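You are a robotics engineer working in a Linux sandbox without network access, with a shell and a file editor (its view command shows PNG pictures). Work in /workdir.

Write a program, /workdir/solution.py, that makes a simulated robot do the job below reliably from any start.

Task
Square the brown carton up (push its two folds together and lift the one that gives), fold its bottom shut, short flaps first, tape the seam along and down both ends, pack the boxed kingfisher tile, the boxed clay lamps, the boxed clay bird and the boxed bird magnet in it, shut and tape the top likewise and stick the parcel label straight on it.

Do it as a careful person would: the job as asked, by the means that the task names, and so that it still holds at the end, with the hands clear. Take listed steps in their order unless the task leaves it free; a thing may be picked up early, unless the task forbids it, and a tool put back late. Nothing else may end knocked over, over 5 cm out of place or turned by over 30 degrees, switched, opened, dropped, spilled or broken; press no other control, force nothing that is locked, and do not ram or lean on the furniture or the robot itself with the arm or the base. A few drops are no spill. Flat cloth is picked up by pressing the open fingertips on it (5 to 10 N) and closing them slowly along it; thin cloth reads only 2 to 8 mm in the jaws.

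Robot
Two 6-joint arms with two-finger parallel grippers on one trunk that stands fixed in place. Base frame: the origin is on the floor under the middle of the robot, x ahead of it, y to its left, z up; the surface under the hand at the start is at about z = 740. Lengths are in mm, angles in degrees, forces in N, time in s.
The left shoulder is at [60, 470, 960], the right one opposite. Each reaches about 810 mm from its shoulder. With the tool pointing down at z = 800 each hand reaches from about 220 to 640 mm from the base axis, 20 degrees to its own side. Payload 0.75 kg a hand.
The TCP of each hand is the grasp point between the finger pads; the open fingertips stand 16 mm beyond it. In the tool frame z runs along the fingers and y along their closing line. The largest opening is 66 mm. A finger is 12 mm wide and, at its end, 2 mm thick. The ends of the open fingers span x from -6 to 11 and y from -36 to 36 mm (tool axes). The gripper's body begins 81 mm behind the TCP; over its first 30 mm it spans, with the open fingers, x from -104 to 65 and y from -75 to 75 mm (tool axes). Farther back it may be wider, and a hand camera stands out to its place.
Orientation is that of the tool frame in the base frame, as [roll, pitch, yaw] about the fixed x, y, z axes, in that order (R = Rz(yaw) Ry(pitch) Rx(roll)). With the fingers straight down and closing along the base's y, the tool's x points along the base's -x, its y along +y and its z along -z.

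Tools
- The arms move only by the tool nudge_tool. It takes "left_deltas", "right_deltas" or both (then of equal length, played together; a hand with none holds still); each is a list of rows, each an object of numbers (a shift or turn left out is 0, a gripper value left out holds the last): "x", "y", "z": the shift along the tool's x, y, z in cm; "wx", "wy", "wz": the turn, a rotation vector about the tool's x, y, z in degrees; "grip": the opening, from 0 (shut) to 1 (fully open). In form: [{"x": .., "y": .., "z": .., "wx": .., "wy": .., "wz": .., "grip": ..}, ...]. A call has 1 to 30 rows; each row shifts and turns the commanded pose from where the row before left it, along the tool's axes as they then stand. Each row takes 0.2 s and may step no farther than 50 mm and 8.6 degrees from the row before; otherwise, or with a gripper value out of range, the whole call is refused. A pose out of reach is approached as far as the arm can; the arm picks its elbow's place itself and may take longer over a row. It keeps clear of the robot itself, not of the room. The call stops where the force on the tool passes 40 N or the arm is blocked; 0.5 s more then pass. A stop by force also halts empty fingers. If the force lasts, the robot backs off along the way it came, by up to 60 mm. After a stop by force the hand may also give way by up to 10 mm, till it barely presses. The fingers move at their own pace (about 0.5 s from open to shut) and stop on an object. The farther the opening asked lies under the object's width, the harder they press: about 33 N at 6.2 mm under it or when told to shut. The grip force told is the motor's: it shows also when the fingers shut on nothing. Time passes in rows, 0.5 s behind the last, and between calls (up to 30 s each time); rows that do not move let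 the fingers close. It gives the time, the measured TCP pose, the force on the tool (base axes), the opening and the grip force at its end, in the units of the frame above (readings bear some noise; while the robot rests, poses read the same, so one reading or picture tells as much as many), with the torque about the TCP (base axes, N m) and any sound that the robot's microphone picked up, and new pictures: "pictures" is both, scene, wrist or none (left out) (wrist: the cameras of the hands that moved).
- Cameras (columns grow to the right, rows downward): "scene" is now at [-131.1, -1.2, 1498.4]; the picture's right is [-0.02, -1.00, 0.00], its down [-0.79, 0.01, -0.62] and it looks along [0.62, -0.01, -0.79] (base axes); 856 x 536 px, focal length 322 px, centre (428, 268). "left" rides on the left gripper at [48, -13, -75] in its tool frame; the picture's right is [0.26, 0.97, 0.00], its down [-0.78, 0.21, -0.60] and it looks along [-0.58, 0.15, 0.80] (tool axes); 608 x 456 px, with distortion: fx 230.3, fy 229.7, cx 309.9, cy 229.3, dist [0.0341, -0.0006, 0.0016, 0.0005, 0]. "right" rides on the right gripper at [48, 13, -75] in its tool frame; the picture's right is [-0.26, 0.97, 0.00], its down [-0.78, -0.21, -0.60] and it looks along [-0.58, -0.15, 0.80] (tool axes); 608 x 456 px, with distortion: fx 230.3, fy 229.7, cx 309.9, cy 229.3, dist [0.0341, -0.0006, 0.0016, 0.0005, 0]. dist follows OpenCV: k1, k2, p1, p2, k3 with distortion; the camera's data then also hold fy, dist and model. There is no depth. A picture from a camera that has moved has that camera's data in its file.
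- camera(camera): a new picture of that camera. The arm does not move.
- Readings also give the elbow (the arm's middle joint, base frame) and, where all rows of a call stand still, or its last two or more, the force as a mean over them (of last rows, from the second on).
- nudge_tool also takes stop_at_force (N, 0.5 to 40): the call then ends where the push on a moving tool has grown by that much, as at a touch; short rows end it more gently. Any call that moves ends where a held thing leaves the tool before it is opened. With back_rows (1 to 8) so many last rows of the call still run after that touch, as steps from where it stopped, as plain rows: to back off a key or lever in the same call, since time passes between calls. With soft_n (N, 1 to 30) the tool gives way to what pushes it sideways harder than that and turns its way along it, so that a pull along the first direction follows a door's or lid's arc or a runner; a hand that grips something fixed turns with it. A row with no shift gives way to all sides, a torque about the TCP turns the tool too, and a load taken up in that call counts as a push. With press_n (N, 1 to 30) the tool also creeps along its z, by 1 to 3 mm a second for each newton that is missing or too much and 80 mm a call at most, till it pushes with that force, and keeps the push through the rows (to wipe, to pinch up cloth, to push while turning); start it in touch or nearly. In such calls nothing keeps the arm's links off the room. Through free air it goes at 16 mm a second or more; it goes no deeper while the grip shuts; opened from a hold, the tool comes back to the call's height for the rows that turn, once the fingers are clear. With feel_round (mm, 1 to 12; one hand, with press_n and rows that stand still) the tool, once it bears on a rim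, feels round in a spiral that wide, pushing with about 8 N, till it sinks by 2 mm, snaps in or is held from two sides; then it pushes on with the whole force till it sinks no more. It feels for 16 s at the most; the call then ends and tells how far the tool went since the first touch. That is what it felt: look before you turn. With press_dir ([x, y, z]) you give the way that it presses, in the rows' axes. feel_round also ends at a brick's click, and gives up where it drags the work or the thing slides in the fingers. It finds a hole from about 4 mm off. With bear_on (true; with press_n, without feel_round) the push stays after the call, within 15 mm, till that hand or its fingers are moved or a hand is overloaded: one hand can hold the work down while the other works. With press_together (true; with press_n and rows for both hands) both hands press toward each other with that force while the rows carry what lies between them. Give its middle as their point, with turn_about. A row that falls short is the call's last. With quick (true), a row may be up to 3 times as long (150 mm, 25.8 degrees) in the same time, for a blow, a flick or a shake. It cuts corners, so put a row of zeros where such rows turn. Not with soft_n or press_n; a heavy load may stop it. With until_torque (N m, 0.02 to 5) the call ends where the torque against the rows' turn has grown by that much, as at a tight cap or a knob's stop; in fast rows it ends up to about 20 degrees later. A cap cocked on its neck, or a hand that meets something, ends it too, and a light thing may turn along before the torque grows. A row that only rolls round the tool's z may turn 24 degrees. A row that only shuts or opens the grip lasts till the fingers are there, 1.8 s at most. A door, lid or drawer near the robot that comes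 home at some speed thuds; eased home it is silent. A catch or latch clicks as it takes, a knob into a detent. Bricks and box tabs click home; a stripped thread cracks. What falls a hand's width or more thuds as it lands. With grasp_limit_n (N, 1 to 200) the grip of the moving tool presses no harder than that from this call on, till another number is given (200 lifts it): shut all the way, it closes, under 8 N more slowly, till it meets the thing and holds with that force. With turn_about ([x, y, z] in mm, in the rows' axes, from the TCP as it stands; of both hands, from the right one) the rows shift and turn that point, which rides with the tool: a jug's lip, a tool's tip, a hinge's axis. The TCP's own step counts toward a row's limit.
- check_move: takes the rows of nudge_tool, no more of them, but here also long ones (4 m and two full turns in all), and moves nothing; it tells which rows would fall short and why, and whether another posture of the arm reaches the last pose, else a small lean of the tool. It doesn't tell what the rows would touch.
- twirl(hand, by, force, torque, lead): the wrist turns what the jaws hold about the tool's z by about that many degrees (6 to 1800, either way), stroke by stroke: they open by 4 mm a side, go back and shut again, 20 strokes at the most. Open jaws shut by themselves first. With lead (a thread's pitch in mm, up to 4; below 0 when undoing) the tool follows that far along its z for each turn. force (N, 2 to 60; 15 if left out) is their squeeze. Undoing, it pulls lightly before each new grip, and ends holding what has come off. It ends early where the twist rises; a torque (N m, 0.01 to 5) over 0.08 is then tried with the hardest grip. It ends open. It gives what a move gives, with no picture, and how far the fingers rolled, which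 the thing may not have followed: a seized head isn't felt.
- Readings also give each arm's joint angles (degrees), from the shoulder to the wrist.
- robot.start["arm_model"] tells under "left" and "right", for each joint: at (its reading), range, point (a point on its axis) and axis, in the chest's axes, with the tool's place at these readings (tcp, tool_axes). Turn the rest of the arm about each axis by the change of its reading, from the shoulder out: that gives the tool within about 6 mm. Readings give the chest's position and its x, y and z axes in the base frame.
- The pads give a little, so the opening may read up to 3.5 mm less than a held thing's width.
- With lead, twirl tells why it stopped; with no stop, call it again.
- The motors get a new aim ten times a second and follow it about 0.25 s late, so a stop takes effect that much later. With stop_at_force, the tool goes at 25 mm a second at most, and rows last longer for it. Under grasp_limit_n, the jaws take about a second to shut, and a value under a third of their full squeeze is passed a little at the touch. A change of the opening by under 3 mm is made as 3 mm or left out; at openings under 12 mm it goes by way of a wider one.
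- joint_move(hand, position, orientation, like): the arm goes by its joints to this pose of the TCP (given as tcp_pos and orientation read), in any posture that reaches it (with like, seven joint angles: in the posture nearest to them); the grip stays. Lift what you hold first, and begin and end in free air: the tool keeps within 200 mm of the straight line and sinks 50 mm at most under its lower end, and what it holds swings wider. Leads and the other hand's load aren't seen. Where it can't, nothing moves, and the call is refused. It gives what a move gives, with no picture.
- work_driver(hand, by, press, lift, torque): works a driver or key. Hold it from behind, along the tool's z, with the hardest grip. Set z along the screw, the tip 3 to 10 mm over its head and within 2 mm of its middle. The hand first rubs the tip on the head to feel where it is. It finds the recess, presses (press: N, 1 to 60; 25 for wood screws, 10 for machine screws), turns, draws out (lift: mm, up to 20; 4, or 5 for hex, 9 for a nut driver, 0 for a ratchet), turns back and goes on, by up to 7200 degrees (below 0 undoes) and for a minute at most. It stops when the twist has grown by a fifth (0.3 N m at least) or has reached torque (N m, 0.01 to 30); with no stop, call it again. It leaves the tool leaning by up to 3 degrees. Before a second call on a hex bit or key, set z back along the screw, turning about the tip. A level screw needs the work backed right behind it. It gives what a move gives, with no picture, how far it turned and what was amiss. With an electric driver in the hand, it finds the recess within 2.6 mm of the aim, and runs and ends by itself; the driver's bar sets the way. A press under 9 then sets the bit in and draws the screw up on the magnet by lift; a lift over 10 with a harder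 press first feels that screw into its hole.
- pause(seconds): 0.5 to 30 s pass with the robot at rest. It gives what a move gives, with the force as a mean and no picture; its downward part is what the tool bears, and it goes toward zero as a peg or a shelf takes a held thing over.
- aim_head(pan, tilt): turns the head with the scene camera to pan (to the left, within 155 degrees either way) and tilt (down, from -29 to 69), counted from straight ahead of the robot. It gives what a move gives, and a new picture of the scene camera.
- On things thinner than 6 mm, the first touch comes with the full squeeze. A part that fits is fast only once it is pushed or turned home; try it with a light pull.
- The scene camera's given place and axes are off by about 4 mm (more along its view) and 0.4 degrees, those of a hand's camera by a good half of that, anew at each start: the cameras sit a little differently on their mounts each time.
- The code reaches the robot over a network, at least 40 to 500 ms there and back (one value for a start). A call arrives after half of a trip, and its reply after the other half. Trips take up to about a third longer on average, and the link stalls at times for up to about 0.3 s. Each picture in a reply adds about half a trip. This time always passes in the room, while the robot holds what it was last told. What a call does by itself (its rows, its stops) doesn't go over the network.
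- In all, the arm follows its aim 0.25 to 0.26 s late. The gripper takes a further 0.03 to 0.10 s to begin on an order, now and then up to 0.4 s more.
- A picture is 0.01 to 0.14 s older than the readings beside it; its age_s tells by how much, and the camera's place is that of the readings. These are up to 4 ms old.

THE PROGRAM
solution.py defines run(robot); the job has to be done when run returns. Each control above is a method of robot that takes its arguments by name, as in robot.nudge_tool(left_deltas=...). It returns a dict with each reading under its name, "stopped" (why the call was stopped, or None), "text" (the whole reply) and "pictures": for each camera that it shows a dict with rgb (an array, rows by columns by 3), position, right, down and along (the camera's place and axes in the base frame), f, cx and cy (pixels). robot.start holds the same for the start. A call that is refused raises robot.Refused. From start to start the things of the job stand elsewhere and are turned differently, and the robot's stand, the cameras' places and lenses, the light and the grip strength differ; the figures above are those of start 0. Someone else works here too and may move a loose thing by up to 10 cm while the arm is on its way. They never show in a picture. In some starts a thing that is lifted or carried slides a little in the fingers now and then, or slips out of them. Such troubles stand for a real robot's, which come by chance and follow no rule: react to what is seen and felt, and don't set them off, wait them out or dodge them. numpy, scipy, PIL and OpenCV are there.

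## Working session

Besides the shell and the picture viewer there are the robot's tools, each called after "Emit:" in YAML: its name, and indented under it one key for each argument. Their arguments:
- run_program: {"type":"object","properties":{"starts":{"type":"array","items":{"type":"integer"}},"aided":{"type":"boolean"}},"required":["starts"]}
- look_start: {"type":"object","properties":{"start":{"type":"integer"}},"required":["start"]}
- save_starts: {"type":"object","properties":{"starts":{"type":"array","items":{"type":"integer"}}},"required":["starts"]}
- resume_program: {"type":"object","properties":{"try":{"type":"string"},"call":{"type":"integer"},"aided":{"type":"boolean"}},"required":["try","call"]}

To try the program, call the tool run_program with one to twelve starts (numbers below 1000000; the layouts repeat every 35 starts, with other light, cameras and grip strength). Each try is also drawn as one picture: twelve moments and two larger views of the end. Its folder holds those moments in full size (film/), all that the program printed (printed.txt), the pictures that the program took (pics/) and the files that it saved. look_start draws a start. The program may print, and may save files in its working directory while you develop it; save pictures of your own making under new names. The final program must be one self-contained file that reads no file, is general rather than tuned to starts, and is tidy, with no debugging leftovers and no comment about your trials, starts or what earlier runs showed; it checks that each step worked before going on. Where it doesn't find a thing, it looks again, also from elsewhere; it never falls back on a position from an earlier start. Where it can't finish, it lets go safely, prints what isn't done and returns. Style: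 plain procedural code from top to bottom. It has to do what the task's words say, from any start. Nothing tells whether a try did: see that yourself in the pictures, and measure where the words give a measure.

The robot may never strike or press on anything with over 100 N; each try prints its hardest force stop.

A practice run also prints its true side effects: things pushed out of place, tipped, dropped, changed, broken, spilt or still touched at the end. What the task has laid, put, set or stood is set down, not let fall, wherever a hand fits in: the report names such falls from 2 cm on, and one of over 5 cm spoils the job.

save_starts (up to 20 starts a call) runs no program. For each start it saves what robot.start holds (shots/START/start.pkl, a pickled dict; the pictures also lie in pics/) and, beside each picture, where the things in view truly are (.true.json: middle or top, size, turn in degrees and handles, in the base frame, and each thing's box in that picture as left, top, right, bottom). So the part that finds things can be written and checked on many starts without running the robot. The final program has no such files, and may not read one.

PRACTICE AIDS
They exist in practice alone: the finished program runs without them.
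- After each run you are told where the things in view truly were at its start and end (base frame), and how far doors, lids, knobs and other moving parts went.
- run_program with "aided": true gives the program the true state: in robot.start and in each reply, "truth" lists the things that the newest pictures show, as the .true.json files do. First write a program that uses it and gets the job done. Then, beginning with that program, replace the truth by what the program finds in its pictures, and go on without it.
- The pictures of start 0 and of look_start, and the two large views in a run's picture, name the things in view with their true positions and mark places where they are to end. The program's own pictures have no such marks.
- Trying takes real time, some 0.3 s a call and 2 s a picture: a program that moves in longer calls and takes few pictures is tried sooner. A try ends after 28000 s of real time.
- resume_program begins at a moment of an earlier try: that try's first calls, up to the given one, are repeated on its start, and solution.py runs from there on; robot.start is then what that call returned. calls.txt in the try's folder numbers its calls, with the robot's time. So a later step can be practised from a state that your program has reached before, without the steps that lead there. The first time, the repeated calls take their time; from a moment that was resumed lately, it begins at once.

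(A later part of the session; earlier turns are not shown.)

```bash
cd /workdir && sed -n 1,330p src/e_steps.py
```

```text
# ---------------------------------------------------------------- squaring up

def close_in(hover, find, within=6):
    """Hover at a thing and look again from there, till it lies where it was last seen."""
    for _ in range(4):
        hover()
        if find() < within:
            return
    raise Failed("a thing would not keep still")


CORNER, EDGE = np.array([6, 0, 16.0]), np.array([0, -33, 16.0])  # of the shut left fingertips, of the open right one


def fold_stop(out, up, tilt=20):
    """The left hand's pose with its shut fingertips beside the left fold."""
    c, e, n = sleeve()
    return at(c - e * (105 + out) - n * 35 + Z * up, tool(e * sin(tilt) - Z * cos(tilt), x=e), CORNER)


def fold_lifter(out, up, angle=2):
    """The right hand's pose with one fingertip at the right fold, which first rises from the elbow: the shoulder bears the push."""
    c, e, n = sleeve()
    point = c + e * (105 + out + 150 * cos(angle)) - n * 35 + Z * (up + 150 * (sin(angle) - sin(2)))
    tilt, sway = np.interp(angle, [10, 80], [18, 45]), np.interp(angle, [2, 10, 25], [-2, 3, 0])
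    return at(point, turn(unit(cross(Z, point - SHOULDER["right"])) * sway) @ tool(-e * sin(tilt) - Z * cos(tilt), x=-n), EDGE)


def swivelled(hand, angle):
    """The flat carton as it lies when a hand has dragged its end round by an angle."""
    c, e, _ = sleeve()
    return carton_state(c + (e - rot_z(-angle) @ e) * (75 - 108 * MIRROR[hand]), NOW.box.az - angle, "sleeve", 2)


def swivel_needed(hand, spare):
    """By how much the flat carton has to turn for the right hand to clear the gun, or the left one the robot."""
    box, states = NOW.box, [swivelled(hand, angle) for angle in range(25)]
    roll = np.array([NOW.gun.middle + rot_z(NOW.gun.az) @ [39 + 55 * cos(a), 7.5 + 55 * sin(a), 28] for a in range(0, 360, 10)])
    for angle, NOW.box in enumerate(states):
        if NOW.box.az < -106 or spare < (fold_stop(0, 0)[0][0] - 392 if hand == "left" else hand_clearance(fold_lifter(7, 0), 66, roll)):
            break
    NOW.box = box
    return angle


def swivel_flat(hand):
    """Turn the flat carton by dragging one end along under the fingertips."""
    angle, (c, e, n), side = swivel_needed(hand, 10), sleeve(), MIRROR[hand]
    ARM[hand].push_at = TIP

    def on_carton(by, up):
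        along = rot_z(-by) @ e * side
        point = c + e * (75 - 108 * side) + along * 258 - n * 35 + Z * (up + 10 + side)
        return {hand: at(point, leaning(along, 18, 45 + 45 * side))}

    travel(**{hand: roomiest(hand, (130, 100), lambda high: [on_carton(0, up)[hand] for up in (high, 0)], 5)[1]}, grip={hand: 0})
    go(**on_carton(0, 65))
    if find_flat() < 10:
        go(**on_carton(0, 13))
        go(**on_carton(0, 0), speed=30, push={hand: -Z * 7})
        go(**on_carton(angle, 0), speed=35, push={hand: -n * side * 3 - Z * 7}, rest=3)
        go(**on_carton(angle, 20), push={hand: 0 * Z}, speed=60, rest=0)
        go(**on_carton(angle, 110))
        NOW.box = swivelled(hand, angle)
        find_flat()


def open_carton(edge_height):
    """Push the two folds together, lift the right one till the walls stand, and pin the carton down by that fold."""
    def hover():
        for hand in HANDS * 2:
            if swivel_needed(hand, 3):
                swivel_flat(hand)
        high, low = (fold_stop(8, 150), fold_lifter(8, 150)), (fold_stop(6, 60), fold_lifter(6, 75))
        travel(*[room(hand, [a, b])[1] for hand, a, b in zip(HANDS, high, low)], grip={"left": 0, "right": 66})
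        go(*low)

    def span():
        return np.linalg.norm(where("right", EDGE) - where("left", CORNER))

    def raise_wall(angle, push):
        go(fold_stop(0.5, 4.1, np.interp(angle, [45, 70], [20, 28])), fold_lifter(0.5, height, angle), speed=30 if angle < 20 else 50,
           push={"left": e * push - 5 * Z, "right": -(e * cos(angle) + Z * sin(angle)) * push})

    close_in(hover, find_flat)
    ARM["left"].push_at, ARM["right"].push_at = CORNER, EDGE
    c, e, n = sleeve()
    go(fold_stop(7, 20), fold_lifter(7, 18), speed=100)
    go(fold_stop(6, 4.1), fold_lifter(6, 0.8), speed=30, push={"left": -3 * Z, "right": -3 * Z}, rest=3)
    table = where("right", EDGE)[2] - TABLE - 0.8
    if table > 4 or where("left", CORNER)[2] > TABLE + 9:
        raise Failed("the fingertips did not get down beside the folds")
    height = edge_height + min(table, 0.5)
    go(right=fold_lifter(5, height + 3), push={"right": 0 * Z}, speed=30)
    for out in (3, 0.5):
        go(fold_stop(out, 4.1), fold_lifter(out, height), speed=20)
        settle("right", own=EDGE, within=0.5, along=Z)
    push = felt = 0
    while felt < 26 and push < 26:
        push = min(26, push + np.clip((29 - felt) * 0.8, 0, 8))
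        go(aim("left"), aim("right"), push={"left": e * push - 5 * Z, "right": -e * push})
        felt = (force("right") - force("left")) @ e / 2
        if span() < 353:
            raise Failed("a fingertip slipped over its fold")
    for angle, share in ((5, 1), (8, 0.9), (11, 0.8), (16, 0.7), (25, 0.55)):
        raise_wall(angle, push * share)
        print("[%d z%.0f s%.1f F%.0f]" % (angle, where("right", EDGE)[2] - TABLE, span(), (force("right") - force("left")) @ e / 2), end="")  # DEV
    if not 343 < span() < 358:
        for angle in (16, 8, 2):
            raise_wall(angle, 6)
        raise Failed("the fold did not give")
    for angle, push in ((35, 8), (50, 5), (65, 4), (77, 5), (85, 11)):
        raise_wall(angle, push)
    go(fold_stop(14, 18, 28), fold_lifter(0.5, height, 89), push={"left": 0 * Z, "right": -e * 1.5 - Z * 11}, speed=30)
    go(left=[fold_stop(30, 50, 28), fold_stop(60, 160, 28)], speed=100)
    NOW.box.shear = 90


def flap_grip():
    """Where the left bottom flap of the lying carton is pinched."""
    c, e, n = sleeve()
    return c - e * 105 + 75 * (e * cos(NOW.box.shear) + Z * sin(NOW.box.shear)) - n * 100.5 + Z * 3.5


def stand_carton():
    """Pinch the left bottom flap, overbend the creases, and stand the carton bottom up with both hands."""
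    ARM["left"].push_at = np.zeros(3)
    goal = np.r_[work_place(), 963.5]

    def pinching(e, pitch):
        n = cross(Z, e)
        return tool(n * cos(pitch) - Z * sin(pitch), x=-Z * cos(pitch) - n * sin(pitch))

    def flip(hand, pitch, point):
        """From the pinch up and round to the work place; the right jaws let their flap turn."""
        e, middle, poses = sleeve()[1], point + sleeve()[1] * LONG, []
        for share in np.linspace(0, 1, 10):
            side = rot_z(wrap(-90 - NOW.box.az) * share) @ e
            place = middle + (goal - middle) * share + Z * (40 - 25 * share + 45 * sin(180 * share))
            poses.append((place + side * LONG * MIRROR[hand], pinching(side, pitch + share * (min(90, 127 - pitch) if hand == "left" else 35))))
        return poses

    def route(hand, pitch, point):
        e = sleeve()[1]
        place, rotation = point + e * LONG * (1 + MIRROR[hand]), pinching(e, pitch)
        back = place - sleeve()[2] * 50
        return [(back + e * 30 * MIRROR[hand] + Z * 90, rotation), (back + Z * 55, rotation), (place, rotation)] + flip(hand, pitch, point)

    left, first, pitch = roomiest("left", (35, 40, 45, 30), lambda pitch: route("left", pitch, flap_grip()), 12)
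    travel(left=first, grip={"left": 66})
    close_in(lambda: go(left=route("left", pitch, flap_grip())[1]), find_sleeve, 12)
    point, (_, e, n) = flap_grip(), sleeve()
    go(left=route("left", pitch, point)[2], speed=60)
    settle("left", own=np.zeros(3), within=2)
    jaws(20, left=0)
    print("pinch", opening("left"))  # DEV
    if not 0.3 < opening("left") < 9:
        raise Failed("the left hand missed the flap")
    arc = [(point + 210 * (Z * sin(a) + e * (1 - cos(a))), pinching(e, pitch)) for a in np.linspace(0, 42, 7)]
    go(arc[1:], aim("right"), speed=100, push={"right": -4 * Z}, rest=6)
    peek()  # DEV
    go(arc[-2::-1], shifted("right", Z * 30 + e * 25), speed=100, push={"right": 0 * Z})
    point = point + e * max(8, (point + e * 2 * LONG)[1] - 80)
    go(left=(point, pinching(e, pitch)), speed=60)
    NOW.box.middle, NOW.box.shear = np.r_[(point + e * 105 + n * 100.5)[:2], TABLE], 90
    ARM["right"].push_at = np.zeros(3)
    find_sleeve()
    right, first, _ = roomiest("right", (35, 42, 50, 58), lambda pitch: route("right", pitch, point), 12)
    travel(right=first)
    go(right=right[1])
    go(right=right[2], speed=60)
    jaws(5, right=0)
    go(flip("left", pitch, point), right[3:], speed=120, spin=30)
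    go(*[shifted(hand, -Z * 16) for hand in HANDS], speed=40)
    jaws(left=30, right=30)
    go(*[(aim(hand)[0] + Z * 58 - X * 20, turn(-Y * 10) @ aim(hand)[1]) for hand in HANDS])
    NOW.box = carton_state(work_place(), -90, "bottom up")


# ---------------------------------------------------------------- the flaps

def lead_in(angle):
    """Places (out, up) from a flap's hinge for a fingertip that gets under the splayed flap and raises it."""
    if angle > -8:
        return [(25, 42)]
    return [(FLAP * sin(-angle) + 22, FLAP * cos(angle) - 16)] + [(FLAP * sin(-a) + 7, FLAP * cos(a) - 16) for a in np.linspace(angle, -10, 3)]


def fold_short_flaps(farthest, seconds):
    """Fold both short flaps deep into the carton and hold them, so that they stay down."""
    top, e, m = lid()
    lead = lead_in(min(NOW.box.flaps[:2]))

    def route(hand, sway):
        out = e * MIRROR[hand]

        def pose(x, z, angle=0):
            rotation = turn(e * (sway + np.interp(angle, [90, 150], [0, 9 - sway]))) @ leaning(out, np.interp(angle, [95, 150], [25, 1]), 90 * MIRROR[hand])
            return at(top + out * (LONG + x) + Z * (z - 5.75) + m * 8, rotation)

        arc = np.r_[np.linspace(0, farthest, 11), np.linspace(farthest, 60, 6)[1:]]
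        return ([pose(lead[0][0], 110)] + [pose(*place) for place in lead]
                + [pose(4 * cos(a) - 42 * sin(a), 42 * cos(a) + 2 * sin(a), a) for a in arc] + [pose(-10, 110)])

    for hand in HANDS:
        ARM[hand].push_at = TIP
    routes = begin_both((0, 8, -8), route, 10, grip={"left": 0, "right": 0})
    both(routes, 1, speed=120)
    both(routes, 2, -6, speed=70)
    call("pause", seconds=seconds)
    both(routes, -6, 99, speed=90)
    NOW.box.flaps[:2] = 86


def fold_long_flaps(seconds):
    """Fold both long flaps over the short ones and hold them; they spring back about half way."""
    top, e, m = lid()
    lead = lead_in(min(NOW.box.flaps[2:]))

    def route(hand, option):
        out, rotation = -m * MIRROR[hand], leaning(rot_z(option[0]) @ e * MIRROR[hand], option[1])
        arc = np.r_[np.linspace(0, 94, 7), 70, 50, 30]
        places = [(lead[0][0], 100)] + lead + [(5 * cos(a) - 48 * sin(a), 48 * cos(a) + 5 * sin(a)) for a in arc] + [(0, 100)]
        return [at(top + out * (WIDE + x) + Z * (z - 1.75), rotation) for x, z in places]

    routes = begin_both([(0, 43), (10, 43), (-10, 43), (0, 50), (20, 45), (-20, 45)], route, 15, grip={"left": 0, "right": 0})
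    both(routes, 1, speed=120)
    both(routes, 2, -4, speed=60)
    call("pause", seconds=seconds)
    both(routes, -4, 99, speed=80)
    NOW.box.flaps[2:] = 48


def fold_flaps():
    find_carton()
    fold_short_flaps(152, 12)
    find_carton()
    fold_long_flaps(10)
    find_carton()


def splay_flaps():
    """Bend the four top flaps outward, out of the gripper's way."""
    for short in (True, False):
        find_carton()
        top, e, m = lid()

        def route(hand, sway):
            side = e * MIRROR[hand]
            out, half, farthest = (side, LONG, 80) if short else (-m * MIRROR[hand], WIDE, 105)
            poses = []
            for a in np.r_[-18, np.linspace(0, farthest, 7)]:
                tilt = np.interp(a, [0, farthest], [5, 15] if short else [28, 15])
                rotation = leaning(rot_z(sway) @ side, tilt, 90 * MIRROR[hand] * short - sway)
                poses.append(at(top + out * (half + 55 * sin(a) - 5 * cos(a)) + Z * (55 * cos(a) + 3 * sin(a) - 1.75 - 4 * short), rotation))
            return [(poses[0][0] + Z * 55, poses[0][1])] + poses + [(poses[-1][0] + Z * 105 + side * 20, poses[-1][1])]

        for hand in HANDS:
            ARM[hand].push_at = TIP
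        routes = begin_both((0, 20, -20, 40, -40), route, 10, grip={"left": 0, "right": 0})
        both(routes, 1, speed=100)
        both(routes, 2, -1, speed=70)
        call("pause", seconds=2)
        both(routes, -1, speed=90)
        NOW.box.flaps[slice(0, 2) if short else slice(2, 4)] = -39 if short else -53


# ---------------------------------------------------------------- moving the carton

def clasping(hand, point, e, sway, tilt, out=0):
    """The pose that lays the back of the shut fingers against the end wall beside a point in the carton."""
    side = e * MIRROR[hand]
    return at(point + side * (LONG + out), turn(e * sway) @ leaning(side, tilt, 90 * MIRROR[hand]), finger_back(hand))


def finger_back(hand):
    return TIP + Y * 2 * MIRROR[hand]


def squeeze(e, newtons):
    return {hand: -e * MIRROR[hand] * newtons for hand in HANDS}


def carry_clasped(stations, options):
    """Clasp the end walls and carry the carton through stations: (point, azimuth of e, roll about e)."""
    def route(hand, option):
        def pose(station, up=0, out=0):
            return clasping(hand, station[0] + Z * up, rot_z(station[1]) @ X, option[0] + station[2], option[1], out)

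        return ([pose(stations[0], 60, 45), pose(stations[0], 0, 14)] + [pose(station) for station in stations]
                + [pose(stations[-1], 0, 15), pose(stations[-1], 60, 45)])

    for hand in HANDS:
        ARM[hand].push_at = finger_back(hand)
    routes = begin_both(options, route, 18, grip={"left": 0, "right": 0})
    both(routes, 1)
    both(routes, 2, speed=40, push=squeeze(rot_z(stations[0][1]) @ X, 9))
    both(routes, 3, -2, speed=70, spin=22, push=squeeze(rot_z(stations[-1][1]) @ X, 9), rest=3)
    both(routes, -2, speed=60, push=squeeze(X, 0))
    both(routes, -1)


def shift_carton(place, az):
    """Bring the standing carton to a place and a heading."""
    box = NOW.box
    start, goal = lid()[0] - Z * 42, np.r_[place, lid()[0][2] - 42]
    lift = 8 if box.stance == "bottom up" else 0
    stations = ([(start, box.az, 0)] + [(start + (goal - start) * s + Z * lift, box.az + (az - box.az) * s, 0) for s in np.linspace(0, 1, 5)]
                + [(goal, az, 0)])
    carry_clasped(stations, [(sway, tilt) for tilt in (27, 35) for sway in (0, 15, -15, 30, -30, 45, -45)])
    box.middle, box.az = np.r_[place, TABLE], az
    find_carton()


def roll_carton(stance):
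    """Roll the carton a quarter turn away from the robot: most of it in the air, the rest over its edge."""
    box, first = NOW.box, stance == "on its side"
    before, after = (118.75, 78.5) if first else (78.5, 60.0)  # the hands' height over the table
    start, goal = box.middle - lid()[2] * 7.75 * (not first), np.r_[roll_place() if first else work_place(), TABLE]
    stations = [(start + Z * before, box.az, 35), (start + Z * (before + 15), box.az, 35)]
    for roll, gap in ((18, 8), (35, 8), (52, 8), (70, 1), (80, 0), (90, -4)):
        share, landed = min(roll / 52, 1), max(roll, 70)
        place = start + (goal - X * (before - before * sin(landed) + after * cos(landed)) - start) * share
        stations.append((place + Z * (before * cos(roll) + after * sin(roll) + gap), box.az + (-90 - box.az) * share, 35 - min(roll, 75)))
    carry_clasped(stations, [(sway, tilt) for tilt in ((28, 35, 42) if first else (42, 48, 36, 30)) for sway in (0, -8, 8, -15, 15)])
    NOW.box = carton_state(goal[:2] + [7.75 * first, 0], -90, stance)
    find_carton()
```

```bash
cd /workdir && sed -n 331,640p src/e_steps.py
```

```text
# ---------------------------------------------------------------- the tape gun

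def grip_gun(axes, middle):
    """Note how the gun lies in the right hand."""
    NOW.held = SimpleNamespace(axes=axes, middle=middle)
    ARM["right"].load_at, ARM["right"].push_at = middle + axes @ GUN_WEIGHT_AT, middle + axes @ GUN_ROLLER


def gun_pitch():
    """The angle by which the gun's head has sunk from the tool's x toward its z."""
    return azimuth(NOW.held.axes[[0, 2], 0])


def pivot_gun_to(pitch):
    """Note that the gun has turned between the pads."""
    change = rot_y(gun_pitch() - pitch)
    grip_gun(change @ NOW.held.axes, change @ NOW.held.middle)


def gun_at(point, axes, own):
    return at(point, axes @ NOW.held.axes.T, NOW.held.middle + NOW.held.axes @ own)


def gun_over_board(up):
    return gun_at(NOW.gun.middle + Z * up - X * min(up, 50) * 0.2, rot_z(NOW.gun.az), np.zeros(3))


def gun_way_round():
    """Poses that lead the gun from over its place to where it hangs beside the carton."""
    level = rot_y(-49) @ np.diag([1, -1, -1.0])
    return [(np.array(place, float), rot_z(az) @ rot_y(dip) @ level.T)
            for place, az, dip in ((np.r_[NOW.gun.middle[:2] - [38, 17], 1000], -10, 40), ([400, -250, 1060], -80, 50), ([440, -230, 1090], -148, 75))]


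def hanging(rise):
    """The right arm's joint angles with the gun hanging and the fingers rising by an angle."""
    return posture("right", (np.array([490, -220, 1110.0]), tool(rot_z(30) @ X * cos(rise) + Z * sin(rise), x=-Z)))


def take_gun():
    """Take the gun by its handle, and let it swing in a light grip till it stands square to the fingers."""
    arm, axes = ARM["right"], rot_y(-47) @ np.diag([1, -1, -1.0])
    grip_gun(axes, -axes @ GUN_GRIP)
    arm.push_at = np.zeros(3)

    def hover():
        high = [q for q in inverse("right", gun_over_board(120)) if q[4] > 0]
        if not high:
            raise Failed("the gun is out of reach")
        if np.linalg.norm(aim("right")[0] - gun_over_board(55)[0]) > 25:
            travel(right=high[0], grip={"right": 42})
        go(right=gun_over_board(55))

    close_in(hover, find_gun)
    go(right=[gun_over_board(35), gun_over_board(0)], speed=45)
    settle("right", own=np.zeros(3), within=1.5)
    jaws(right=0)
    if not 17 < opening("right") < 28:
        raise Failed("the right hand missed the gun")
    arm.load = GUN_WEIGHT
    go(right=shifted("right", Z * 70), speed=50)
    pivot_gun_to(49)
    go(right=[shifted("right", Z * 70)] + gun_way_round())
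    rise = 12
    swing(right=hanging(rise))
    for _ in range(4):
        jaws(8, right=0)
        call("pause", seconds=2)
        jaws(right=0)
        pivot_gun_to(22 - rise if rise == 12 else 3)
        find_held_gun()
        if gun_pitch() < 6:
            break
        rise = min(rise + gun_pitch() - 2, 45)
        swing(right=hanging(rise))


def return_gun():
    """Let the gun swing back to how it was taken, and lay it where it lay."""
    swing(right=hanging(0))
    jaws(8, right=0)
    swing(right=hanging(-30))
    go(right=forward("right", hanging(-72)), spin=25)
    jaws(right=0)
    pivot_gun_to(49)
    go(right=gun_way_round()[::-1] + [gun_over_board(120)])
    find_held_gun()
    go(right=gun_over_board(25))
    ARM["right"].load = 1.5
    go(right=gun_over_board(-1), speed=40)
    jaws(right=42)
    ARM["right"].load = 0.0
    go(right=[shifted("right", Z * 50 - X * 15), shifted("right", Z * 160 - X * 30)])


def hold_flaps():
    """Press both long flaps down with the open left fingers, toward the far end of the seam."""
    top, e, _ = lid()
    ARM["left"].push_at = TIP
    route, first, _ = roomiest("left", (35, 45, 28), lambda tilt: [at(top - e * 55 + Z * up, leaning(-e, tilt)) for up in (90, 55, 25, 0)], 10)
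    travel(left=first, grip={"left": 66})
    go(left=route[1])
    go(left=route[2], speed=40)
    go(left=route[3], speed=30, push={"left": -Z * 15})
    NOW.box.flaps[:] = 90


def lay_tape():
    """Roll the tape up one end, along the seam and down the other end, and cut it."""
    top, e, m = lid()
    wall = LONG + 13.75

    def roller(along, up, lean):
        """The gun with its roller so far along the seam and over the top, its handle leaning forward."""
        return gun_at(top - e * along + Z * up, turn(m * -lean) @ np.column_stack([-Z, e, -m]), GUN_ROLLER)

    def roll(*places, push=(0, 0), **options):
        go(right=[roller(*place) for place in places], push={"right": -e * push[0] + Z * push[1]}, **options)

    roll((-wall - 50, 60, -15), (-wall - 50, 20, -15), (-wall - 12, -45, -30), speed=100)
    settle("right", own=ARM["right"].push_at)
    for push in (6, 13):
        roll((-wall, -45, -30), push=(push, 0), speed=30, rest=3)
    for up in (-24, -2):
        roll((-wall, up, -30), push=(10, 2), speed=25)
    roll((-wall - 2, 0, -30), speed=25)
    roll((-wall, 16, -30), (-100, 20, -20), speed=40)
    roll((-100, 12, -15), push=(0, -7), speed=40)
    roll((-10, 12, -15), push=(0, -7), speed=40)

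    aside = leaning(rot_z(35) @ m, 40, -90)
    go(left=shifted("left", Z * 30), push={"left": 0 * Z}, speed=60)
    ARM["left"].push_at = own = finger_back("left")
    go(left=[at(top + m * 85 - e * 50 + Z * 40, aside, own), at(top + m * 55 + Z * 12, aside, own)], grip={"left": 0})
    go(left=at(top + m * 55, aside, own), push={"left": -Z * 14}, speed=40)

    roll((103, 12, -15), push=(0, -7), speed=40)
    roll((103, 18, -15), speed=40)
    roll((wall, 16, 20), (wall + 8, -3, 55), speed=60)
    roll((wall, -3, 55), push=(-9, 0), speed=30, rest=3)
    for up in (-25, -48):
        roll((wall, up, 55), push=(-9, -2), speed=25)
    roll((wall + 1, -48, 55), speed=25)
    roll(*[(wall + 1 + max(0, 24.5 * cos(lean) - 10.5 * sin(lean) - 12), -48, lean) for lean in (45, 36, 28, 20)], speed=25, spin=20)
    roll((wall + 40, -40, 30), (wall + 50, 50, 10), (0, 70, 0), speed=90)
    go(left=shifted("left", Z * 30), push={"left": 0 * Z}, speed=60)
    go(left=shifted("left", Z * 40 + m * 50 + Y * 60))


def tape_seam():
    shift_carton(tape_place(), -33)
    hold_flaps()
    take_gun()
    find_carton()
    lay_tape()
    return_gun()
    find_carton()


# ---------------------------------------------------------------- the goods

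def hand_clearance(pose, width, points):
    """How clear the left gripper stays of points."""
    local = (points - pose[0]) @ pose[1]
    parts = [([-5, 0, -95.5], [30, 75, 14.5]), ([-85, 0, -122], [25, 22, 23]), ([52, -13, -87], [13, 15, 13])]
    for near, far in ((0, 8), (8, 18), (18, 30), (30, 44), (44, 61), (61, 97)):
        back = (near + far) / 2
        thick = min(2 + 0.38 * back, 25)
        parts += [([0, side * (width + thick) / 2, 16 - back], [min(6 + 0.29 * back, 27), thick / 2, (far - near) / 2]) for side in (-1, 1)]
    return min(outside(local, (np.array(middle), np.eye(3), np.array(half))).min() for middle, half in parts)


def plan_packing(name):
    """Poses to take a good and to set it into the carton, and the opening to take it with."""
    good, (length, width, height), (top, e, m) = NOW.goods[name], GOODS[name].size, lid()
    others = np.vstack([[0, 0, 0]] + [dotted(good_faces(n, g)) for n, g in NOW.goods.items() if n != name])
    walls = dotted(carton_faces(NOW.box))
    along, across = GOODS[name].place
    takes = []
    for flip, tilt, shift, depth, spare in itertools.product((0, 180), (0, 14, -14, 28, -28), (0, 10, -10), (min(height - 9, 20), 12), (20, 10)):
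        grip = np.array([shift, 0, height / 2 - depth]), rot_z(flip) @ rot_y(tilt) @ np.diag([-1, 1, -1.0])
        pose = at(good.middle + rot_z(good.az) @ grip[0], rot_z(good.az) @ grip[1])
        if margin(posture("left", pose)) > 6:
            wide = min(66, width + spare)
            worth = min(hand_clearance(pose, wide, others), 4) * 2 - abs(tilt) / 4 - abs(shift) / 6 + depth / 3 + (wide - width) / 3
            takes.append((worth, grip, pose, wide))
    for _, grip, pose, wide in sorted(takes, key=lambda take: -take[0]):
        take = [(pose[0] + Z * up, pose[1]) for up in (140, 50, 0)]
        spare, first = room("left", take)
        sets = []
        for flip, roll, pitch in itertools.product((90, -90), (0, 7, 13), (0, 8, -8)) if spare > 5 else ():
            axes = turn(m * -roll * np.sign(along)) @ turn(e * pitch) @ rot_z(NOW.box.az + flip)
            floor = TABLE + (7 if along else 3.5) + 2 + np.abs(axes[2]) @ [length, width, height] / 2
            rest = at(np.r_[(top + e * along + m * across)[:2], floor] + axes @ grip[0], axes @ grip[1])
            sets.append((min(hand_clearance(rest, width + 7, walls), 6) - (roll + abs(pitch)) / 8, rest, axes[:, 2]))
        for _, rest, up in sorted(sets, key=lambda item: -item[0])[:6]:
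            put = [(rest[0] + up * rise, rest[1]) for rise in (175, 60, 0)]
            spare, over = room("left", put)
            if spare > 6:
                return SimpleNamespace(take=take, first=first, put=put, over=over, wide=wide)
    raise Failed("the " + name + " is out of reach")


def pack(name):
    width = GOODS[name].size[1]
    ARM["left"].push_at = np.zeros(3)

    def hover():
        plan = plan_packing(name)
        travel(left=plan.first, grip={"left": plan.wide})
        go(left=plan.take[1])
        NOW.plan, NOW.planned_for = plan, NOW.goods[name]

    close_in(hover, lambda: find_good(name))
    plan, change = NOW.plan, rot_z(NOW.goods[name].az - NOW.planned_for.az)
    take = [(NOW.goods[name].middle + change @ (p - NOW.planned_for.middle), change @ rotation) for p, rotation in plan.take]
    go(left=take[1])
    settle("left")
    go(left=take[2], speed=60)
    settle("left")
    jaws(12, left=0)
    if abs(opening("left") - width + 1.5) > 5:
        raise Failed("the left hand missed the " + name)
    go(left=take[0], speed=110)
    NOW.carried = name
    travel(left=plan.over)
    find_held_good(name)
    go(left=plan.put[1], speed=100)
    settle("left")
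    go(left=plan.put[2], speed=40)
    jaws(left=width + 7)
    NOW.carried = None
    go(left=plan.put[1::-1], speed=100)
    del NOW.goods[name]


# ---------------------------------------------------------------- the label

def take_label():
    """Pinch the end that the feeder holds out and draw the label off."""
    ARM["right"].push_at = TIP

    def route(option):
        along = rot_z(NOW.label.az) @ X
        tip, rotation = NOW.label.middle - along * 38, tool(along * cos(option[0]) - Z * sin(option[0]), y=option[1] * Z)
        return [at(tip - along * back + Z * up, rotation) for back, up in ((50, 110), (45, 0), (0, 0), (110, 30), (110, 170))]

    def hover():
        poses, first, NOW.pinch = roomiest("right", [(pitch, side) for pitch in (30, 38, 45, 52, 60) for side in (-1, 1)], route, 14)
        if np.abs(first - ARM["right"].q).max() > 3:
            travel(right=first, grip={"right": 8 + 38 * sin(NOW.pinch[0])})
        go(right=poses[1])

    close_in(hover, find_label)
    poses = route(NOW.pinch)
    go(right=poses[1])
    settle("right")
    go(right=poses[2], speed=40)
    settle("right")
    jaws(20, right=0)
    go(right=poses[3], speed=45)
    go(right=poses[4])


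def stick_label():
    """Lay the label lengthwise on the near half of the top, far end first, and press it on."""
    top, e, m = lid()
    middle, side = top - m * 32, NOW.pinch[1]

    def laying(pitch):
        rotation = tool(-e * cos(pitch) - Z * sin(pitch), y=side * Z)
        arc = [(pitch + 12, 45)] + [(a, 0) for a in np.linspace(pitch + 12, 0, 4)]
        poses = [at(middle - e * (57 - 99 * cos(a)) + Z * (max(99 * sin(a) + 3, 3 + 14 * sin(pitch)) + up), rotation) for a, up in arc]
        return poses + [at(middle + e * back + Z * up, rotation) for back, up in ((52, 6), (85, 6), (130, 60))]

    def dab(along, up):
        return at(middle - e * along + Z * up, leaning(-e, 30))

    def press(along):
        go(left=[dab(along, 14)], push={"left": 0 * Z}, speed=80, rest=0)
        go(left=dab(along, 0), push={"left": -Z * 7}, speed=30, rest=4)

    def release():
        go(left=shifted("left", Z * 14), push={"left": 0 * Z}, speed=60, rest=0)

    ARM["left"].push_at = TIP
    poses, first, _ = roomiest("right", (30, 38, 45), laying, 10)
    travel(room("left", [dab(110, 90), dab(43, 0)])[1], first, grip={"left": 46})
    settle("right")
    find_held_label()
    go(right=poses[1:5], speed=45)
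    press(43)
    release()
    press(12)
    jaws(right=8)
    go(right=poses[5:7], speed=30)
    go(right=poses[7])
    for along in (-16, -44):
        release()
        press(along)
    release()
    go(left=dab(110, 90))
```

```bash
cd /workdir && cat dev/h.py dev/truth.py dev/aided.py dev/vis.py; cat tmp/alldry.sh
```

```text
# dev harness: loads src/*.py into this namespace, logs calls, saves state for resume
import glob as _g, pickle, os, sys, time, copy
for _f in sorted(_g.glob('/workdir/src/*.py')): exec(compile(open(_f).read(),_f,'exec'))
np.set_printoptions(precision=1,suppress=True,linewidth=220)
_call=call;_play=play
VERB=[False]
def _save():
    d={k:v for k,v in NOW.__dict__.items() if k!='robot'}
    with open('states.pkl','ab') as f: pickle.dump((NOW.n,d,ARM),f)
def call(name,**k):
    r=_call(name,**k);NOW.n+=1
    for t in r.get('truth',[]) or []: NOW.T[t['name']]=dict(t,n=NOW.n)
    NOW.read.pop('truth',None)
    if 'out of reach' in r['text']: print('%3d'%NOW.n,'SHORT',[l for l in r['text'].split('\n') if 'out of reach' in l])
    if 'sound' in r['text'].lower() and VERB[0]: print([l for l in r['text'].split('\n') if 'sound' in l.lower()])
    if r.get('stopped'): print('%3d'%NOW.n,'STOPPED',r['stopped'][:150])
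    if name!='nudge_tool': _save()
    return r
def play(paths,**k):
    ok=_play(paths,**k);_save()
    if VERB[0]: print('%3d'%NOW.n,' | '.join('%s tip %s miss %s F %s g %.1f'%(h[0],where(h,ARM[h].push_at),miss(h,ARM[h].push_at),force(h),opening(h)) for h in paths))
    return ok
_jaws=jaws
def jaws(*a,**k):
    _jaws(*a,**k);_save()
def begin(robot,resume=None):
    wake(robot);NOW.n=0;NOW.carried=None;NOW.T={t['name']:dict(t,n=0) for t in robot.start.get('truth',[]) or []}
    NOW.read.pop('truth',None);NOW.read.pop('arm_model',None)
    if resume:
        f=open('/workdir/runs/%s/states.pkl'%resume[0],'rb');got=None
        try:
            while True:
                d=pickle.load(f)
                if d[0]==resume[1]: got=d
        except EOFError: pass
        NOW.__dict__.update(got[1]);ARM.update(got[2]);_save()
        for a in ARM.values(): a.__dict__.setdefault('adrift',False)
def ck(name=''):
    _save();print('== CK',NOW.n,name,'t',NOW.read['time'])
def peek(cam='scene'):
    r=call('camera',camera=cam);T=r.get('truth',[]) or []
    sh=lambda n:n.replace('brown carton ','').replace(' bottom flap','B').replace(' top flap','T').replace('front','f').replace('back','b').replace('left','l').replace('right','r').replace(' wall','W')
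    print('%3d'%NOW.n,'LOOK',cam[0],' '.join('%s=%g'%(sh(t['name']),t['now']) for t in sorted(T,key=lambda t:t['name']) if 'now' in t and abs(t['now'])>0.5),*['C %s yaw %g tilt %g'%(np.array(t['centre']).astype(int),t['yaw'],t['tilt']) for t in T if t['name']=='brown carton'])
    return r['pictures'][cam]
def known(st):
    off={1:([-.17,-.18,.33,.58,-.76,-2.51],[-.28,.16,-.02,.76,-.75,1.62]),7:([.23,-.41,.49,.01,-2.1,-2.93],[-.73,.25,-.22,1.34,-.15,-.79])}[st]
    for h,o in zip(HANDS,off): ARM[h].offset=np.array(o);rebase(h)
# aided finders: truth in place of vision; dumps views+truth for offline work
DUMP=[0]
def dump(kind,cams,**extra):
    V=[picture(c) for c in cams];seen={n:t for n,t in NOW.T.items() if t['n']>NOW.n-len(cams)}
    out=[]
    for i,v in enumerate(V):
        f='v%03d_%s.png'%(NOW.n,v.name);cv2.imwrite(f,v.rgb[:,:,::-1]);w=copy.copy(v);w.rgb=f;out.append(w)
    with open('looks.pkl','ab') as f: pickle.dump(dict(n=NOW.n,kind=kind,views=out,truth=copy.deepcopy(NOW.T),seen=list(seen),prior=copy.deepcopy({k:getattr(NOW,k,None) for k in('box','gun','held','goods','label','origin')}),**extra),f)
    return V
def tc(s=''): return NOW.T['brown carton'+s]
def show_carton(tag):
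    T={n:t for n,t in NOW.T.items() if t['n']>NOW.n-3}
    sh=lambda n:n.replace('brown carton ','').replace(' bottom flap','B').replace(' top flap','T').replace('front','f').replace('back','b').replace('left','l').replace('right','r').replace(' wall','W')
    print('%3d'%NOW.n,tag,' '.join('%s=%.0f'%(sh(n),t['now']) for n,t in sorted(T.items()) if 'now' in t and abs(t['now'])>1.5 and n[13:] not in('back wall','right wall')),'tilt',tc()['tilt'],end=' ')
def settle_box(mid,az):
    b=NOW.box;az=b.az+wrap(az-b.az,180);d=np.r_[mid[:2],TABLE]-b.middle
    print('at',np.array(mid[:2]),'az %.0f'%az,'off',d[:2],'%.1f'%(az-b.az));r=max(np.linalg.norm(d),abs(az-b.az)*2)
    b.middle,b.az=np.r_[mid[:2],TABLE],az;return r
def find_flat():
    dump('flat',('scene','left','right'));show_carton('flat');t=tc();return settle_box(t['centre'],t['yaw'])
def find_sleeve():
    dump('sleeve',('scene','left','right'));show_carton('sleeve');t=tc();r=settle_box(t['centre'],t['yaw']);NOW.box.shear=tc(' left wall')['now'];return r
def find_carton():
    dump('carton',('scene','left','right'));b=NOW.box;show_carton(b.stance);t=tc();c=np.array(t['centre'],float)
    if b.stance!='on its side':
        m=rot_z(t['yaw']+90)@X;c=min((c+s*m*WIDE for s in(1,-1)),key=lambda p:np.linalg.norm((p-b.middle)[:2]))
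        names=('right','left','back','front') if b.stance=='bottom up' else ('right','left','front','back')
        for k,n in enumerate(names):
            f=NOW.T.get('brown carton %s %s flap'%(n,'bottom' if b.stance=='bottom up' else 'top'))
            if f and f['n']>NOW.n-3: b.flaps[k]=f['now']
    return settle_box(c,t['yaw'])
def thing(name,old,period,add=0):
    t=NOW.T[name];new=SimpleNamespace(middle=np.array(t['centre'],float),az=t['yaw']+add)
    if old is None: new.az=wrap(new.az,period);return new,99
    new.az=old.az+wrap(new.az-old.az,period);r=max(np.linalg.norm(new.middle-old.middle),abs(new.az-old.az))
    if r>3 or t['tilt']>3: print('%3d'%NOW.n,name,'MOVED',new.middle-old.middle,new.az-old.az,'tilt',t['tilt'])
    return new,r
def find_gun():
    dump('gun',('scene','right'));NOW.gun,r=thing('blue tape gun',NOW.gun,360);return r
def find_good(name):
    dump('good',('scene','left'),name=name);r=0
    for n in NOW.goods:
        NOW.goods[n],k=thing('boxed '+n,NOW.goods[n],180)
        if n==name: r=k
    return r
def find_label():
    dump('label',('scene','right'));NOW.label,r=thing('parcel label',NOW.label,180,90);return r
def gun_truth():
    T=NOW.T['blue tape gun'];p,R=where('right');c=R.T@(np.array(T['centre'])-p);hd=R.T@(np.array(T['handles'][0])-p)
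    w=c-hd;phi=np.degrees(np.arctan2(w[2],w[0]));tw=np.degrees(np.arcsin(-w[1]/np.linalg.norm(w))-np.arcsin(17/95))
    Gt=rot_y(-phi)@rot_z(-tw)@np.diag([1,-1,-1.]);return Gt,c,phi,tw
def find_held_gun():
    dump('held gun',('scene','left','right'));Gt,c,phi,tw=gun_truth()
    print('%3d'%NOW.n,'gun phi %.1f (thought %.1f) twist %.1f grip at'%(phi,gun_pitch(),tw),-Gt.T@c,'g',opening('right'));grip_gun(Gt,c)
def find_held_good(name):
    dump('held good',('scene','left'),name=name);t=NOW.T['boxed '+name];p,R=where('left');print('%3d'%NOW.n,name,'in hand',R.T@(np.array(t['centre'])-p),'g',opening('left'),'tilt',t['tilt'])
def find_held_label():
    dump('held label',('scene','left','right'));t=NOW.T['parcel label'];p,R=where('right');print('%3d'%NOW.n,'label in hand',R.T@(np.array(t['centre'])-p),'yaw',t['yaw'],'tilt',t['tilt'])
def find_all(views):
    out=[]
    for i,v in enumerate(views):
        f='s%02d_%s.png'%(i,v.name);cv2.imwrite(f,v.rgb[:,:,::-1]);w=copy.copy(v);w.rgb=f;out.append(w)
    with open('looks.pkl','ab') as f: pickle.dump(dict(n=NOW.n,kind='survey',views=out,truth=copy.deepcopy(NOW.T)),f)
    med,P=NOW.calibration;NOW.calibration=None;zz=P[(abs(P[:,2]-745)<25)&(P[:,0]<700)&(P[:,0]>250),2];hh,ed=np.histogram(zz,50,(720,770));top=np.argsort(-hh)[:4]
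    print('calib px %.2f n %d z peaks'%(med,len(P)),ed[top]+.5,hh[top],[NOW.error[h][6:] for h in HANDS])
    t=tc();NOW.box=carton_state(t['centre'],t['yaw'],'sleeve',2);NOW.origin=NOW.box.middle[:2].copy()
    NOW.gun=thing('blue tape gun',None,360)[0];NOW.label=thing('parcel label',None,180,90)[0]
    NOW.goods={n:thing('boxed '+n,None,180)[0] for n in GOODS}
exec(open('/workdir/dev/h.py').read());exec(open('/workdir/dev/truth.py').read())
import traceback
def s_survey(): find_all(survey())
def s_open(): open_carton(8.6)
def s_turn():
    shift_carton(roll_place(),-90)
STEPS=[('survey',s_survey),('open',s_open),('stand',lambda:stand_carton()),('foldB',lambda:fold_flaps()),('tapeB',lambda:tape_seam()),('unyawB',s_turn),
 ('roll1',lambda:roll_carton('on its side')),('roll2',lambda:roll_carton('upright')),('splay',lambda:(splay_flaps(),find_carton()))]+[('pack%d'%i,(lambda n:lambda:pack(n))(n)) for i,n in enumerate(GOODS)]+[
 ('foldT',lambda:fold_flaps()),('tapeT',lambda:tape_seam()),('unyawT',lambda:shift_carton(work_place(),-90)),('label',lambda:(take_label(),find_carton(),stick_label(),find_carton()))]
def steps(first='survey',last='label'):
    N=[n for n,_ in STEPS]
    for n,f in STEPS[N.index(first):N.index(last)+1]:
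        try: f()
        except Exception:
            print('FAILED in',n,'call',NOW.n);traceback.print_exc(limit=-4,file=sys.stdout);peek();return
        ck(n)
# offline vision harness
exec(open('/workdir/dev/h.py').read())
def looks(run):
    out=[];f=open('/workdir/runs/%s/looks.pkl'%run,'rb')
    try:
        while True: d=pickle.load(f);d['run']=run;out.append(d)
    except EOFError: return out
def pics(d):
    V=[]
    for v in d['views']:
        w=copy.copy(v);w.rgb=np.ascontiguousarray(cv2.imread('/workdir/runs/%s/%s'%(d['run'],v.rgb))[:,:,::-1]);V.append(w)
    return V
def tgood(d,n):
    t=d['truth']['boxed '+n];return SimpleNamespace(middle=np.array(t['centre'],float),az=t['yaw'])
def draw(view,faces=(),points=None,scale=2,pad=25,size=None,colour=(255,0,255),box=None):
    im=cv2.resize(view.rgb,None,fx=scale,fy=scale,interpolation=cv2.INTER_CUBIC);al=[]
    for f in faces:
        f=np.array(f);P=np.vstack([np.linspace(a,b,8) for a,b in zip(f,np.roll(f,-1,0))]);px=(project(view,P)+.5)*scale-.5;al.append(px)
        if np.abs(px).max()<1e4: cv2.polylines(im,[np.int32(px*16)],True,colour,1,cv2.LINE_AA,4)
    if points is not None and len(points):
        px=(project(view,points)+.5)*scale-.5;al.append(px)
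        for p in px[np.abs(px).max(1)<1e4]: cv2.circle(im,tuple(np.int32(p*16)),12,colour,-1,cv2.LINE_AA,4)
    if al and box is None:
        al=np.vstack(al);lo=np.clip(al.min(0)-pad,0,np.array(im.shape[1::-1])-20).astype(int);hi=np.clip(al.max(0)+pad,lo+20,im.shape[1::-1]).astype(int);im=im[lo[1]:hi[1],lo[0]:hi[0]]
    if size: k=min(size[0]/im.shape[1],size[1]/im.shape[0]);im=cv2.resize(im,None,fx=k,fy=k,interpolation=cv2.INTER_AREA if k<1 else cv2.INTER_CUBIC)
    return im
def sheet(ims,cols,name='/workdir/tmp/a.png'):
    h=max(i.shape[0] for i in ims);w=max(i.shape[1] for i in ims);W=np.zeros((h*((len(ims)+cols-1)//cols),w*cols,3),np.uint8)
    for k,i in enumerate(ims): W[k//cols*h:k//cols*h+i.shape[0],k%cols*w:k%cols*w+i.shape[1]]=i if i.ndim==3 else i[...,None]
    cv2.imwrite(name,W[:,:,::-1])
import json
def shot(s,cam='scene'):
    j=json.load(open(f'/workdir/shots/{s}/pics/000_{cam}.json'));T={t['name']:t for t in json.load(open(f'/workdir/shots/{s}/pics/000_{cam}.true.json'))['things']}
    u,_,w=np.linalg.svd(np.column_stack([j['right'],j['down'],j['along']]))
    return SimpleNamespace(name=cam,rgb=np.ascontiguousarray(cv2.imread(f'/workdir/shots/{s}/pics/000_{cam}.png')[:,:,::-1]),focal=np.array([j['f'],j.get('fy',j['f'])]),middle=np.array([j['cx'],j['cy']]),lens=np.array(j.get('dist',np.zeros(5)),float),eye=np.array(j['position'],float),axes=u@w,arms={}),T
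def ortho(v,mid,az,half,res=1.):
    u,w=np.meshgrid(np.arange(-half[0],half[0],res),np.arange(half[1],-half[1],-res));P=np.stack([u,w,0*u],-1)@rot_z(az).T+mid
    px=project(v,P).astype(np.float32);return cv2.remap(v.rgb,px[...,0],px[...,1],cv2.INTER_CUBIC)
python3 tmp/dry.py $(seq 0 2 34) > tmp/d0.txt & python3 tmp/dry.py $(seq 1 2 34) > tmp/d1.txt; wait; cat tmp/d0.txt tmp/d1.txt | sed 's/\[[- 0-9.]*\]//2g' | sort -n | grep -v 's *$' | cut -c1-130
```

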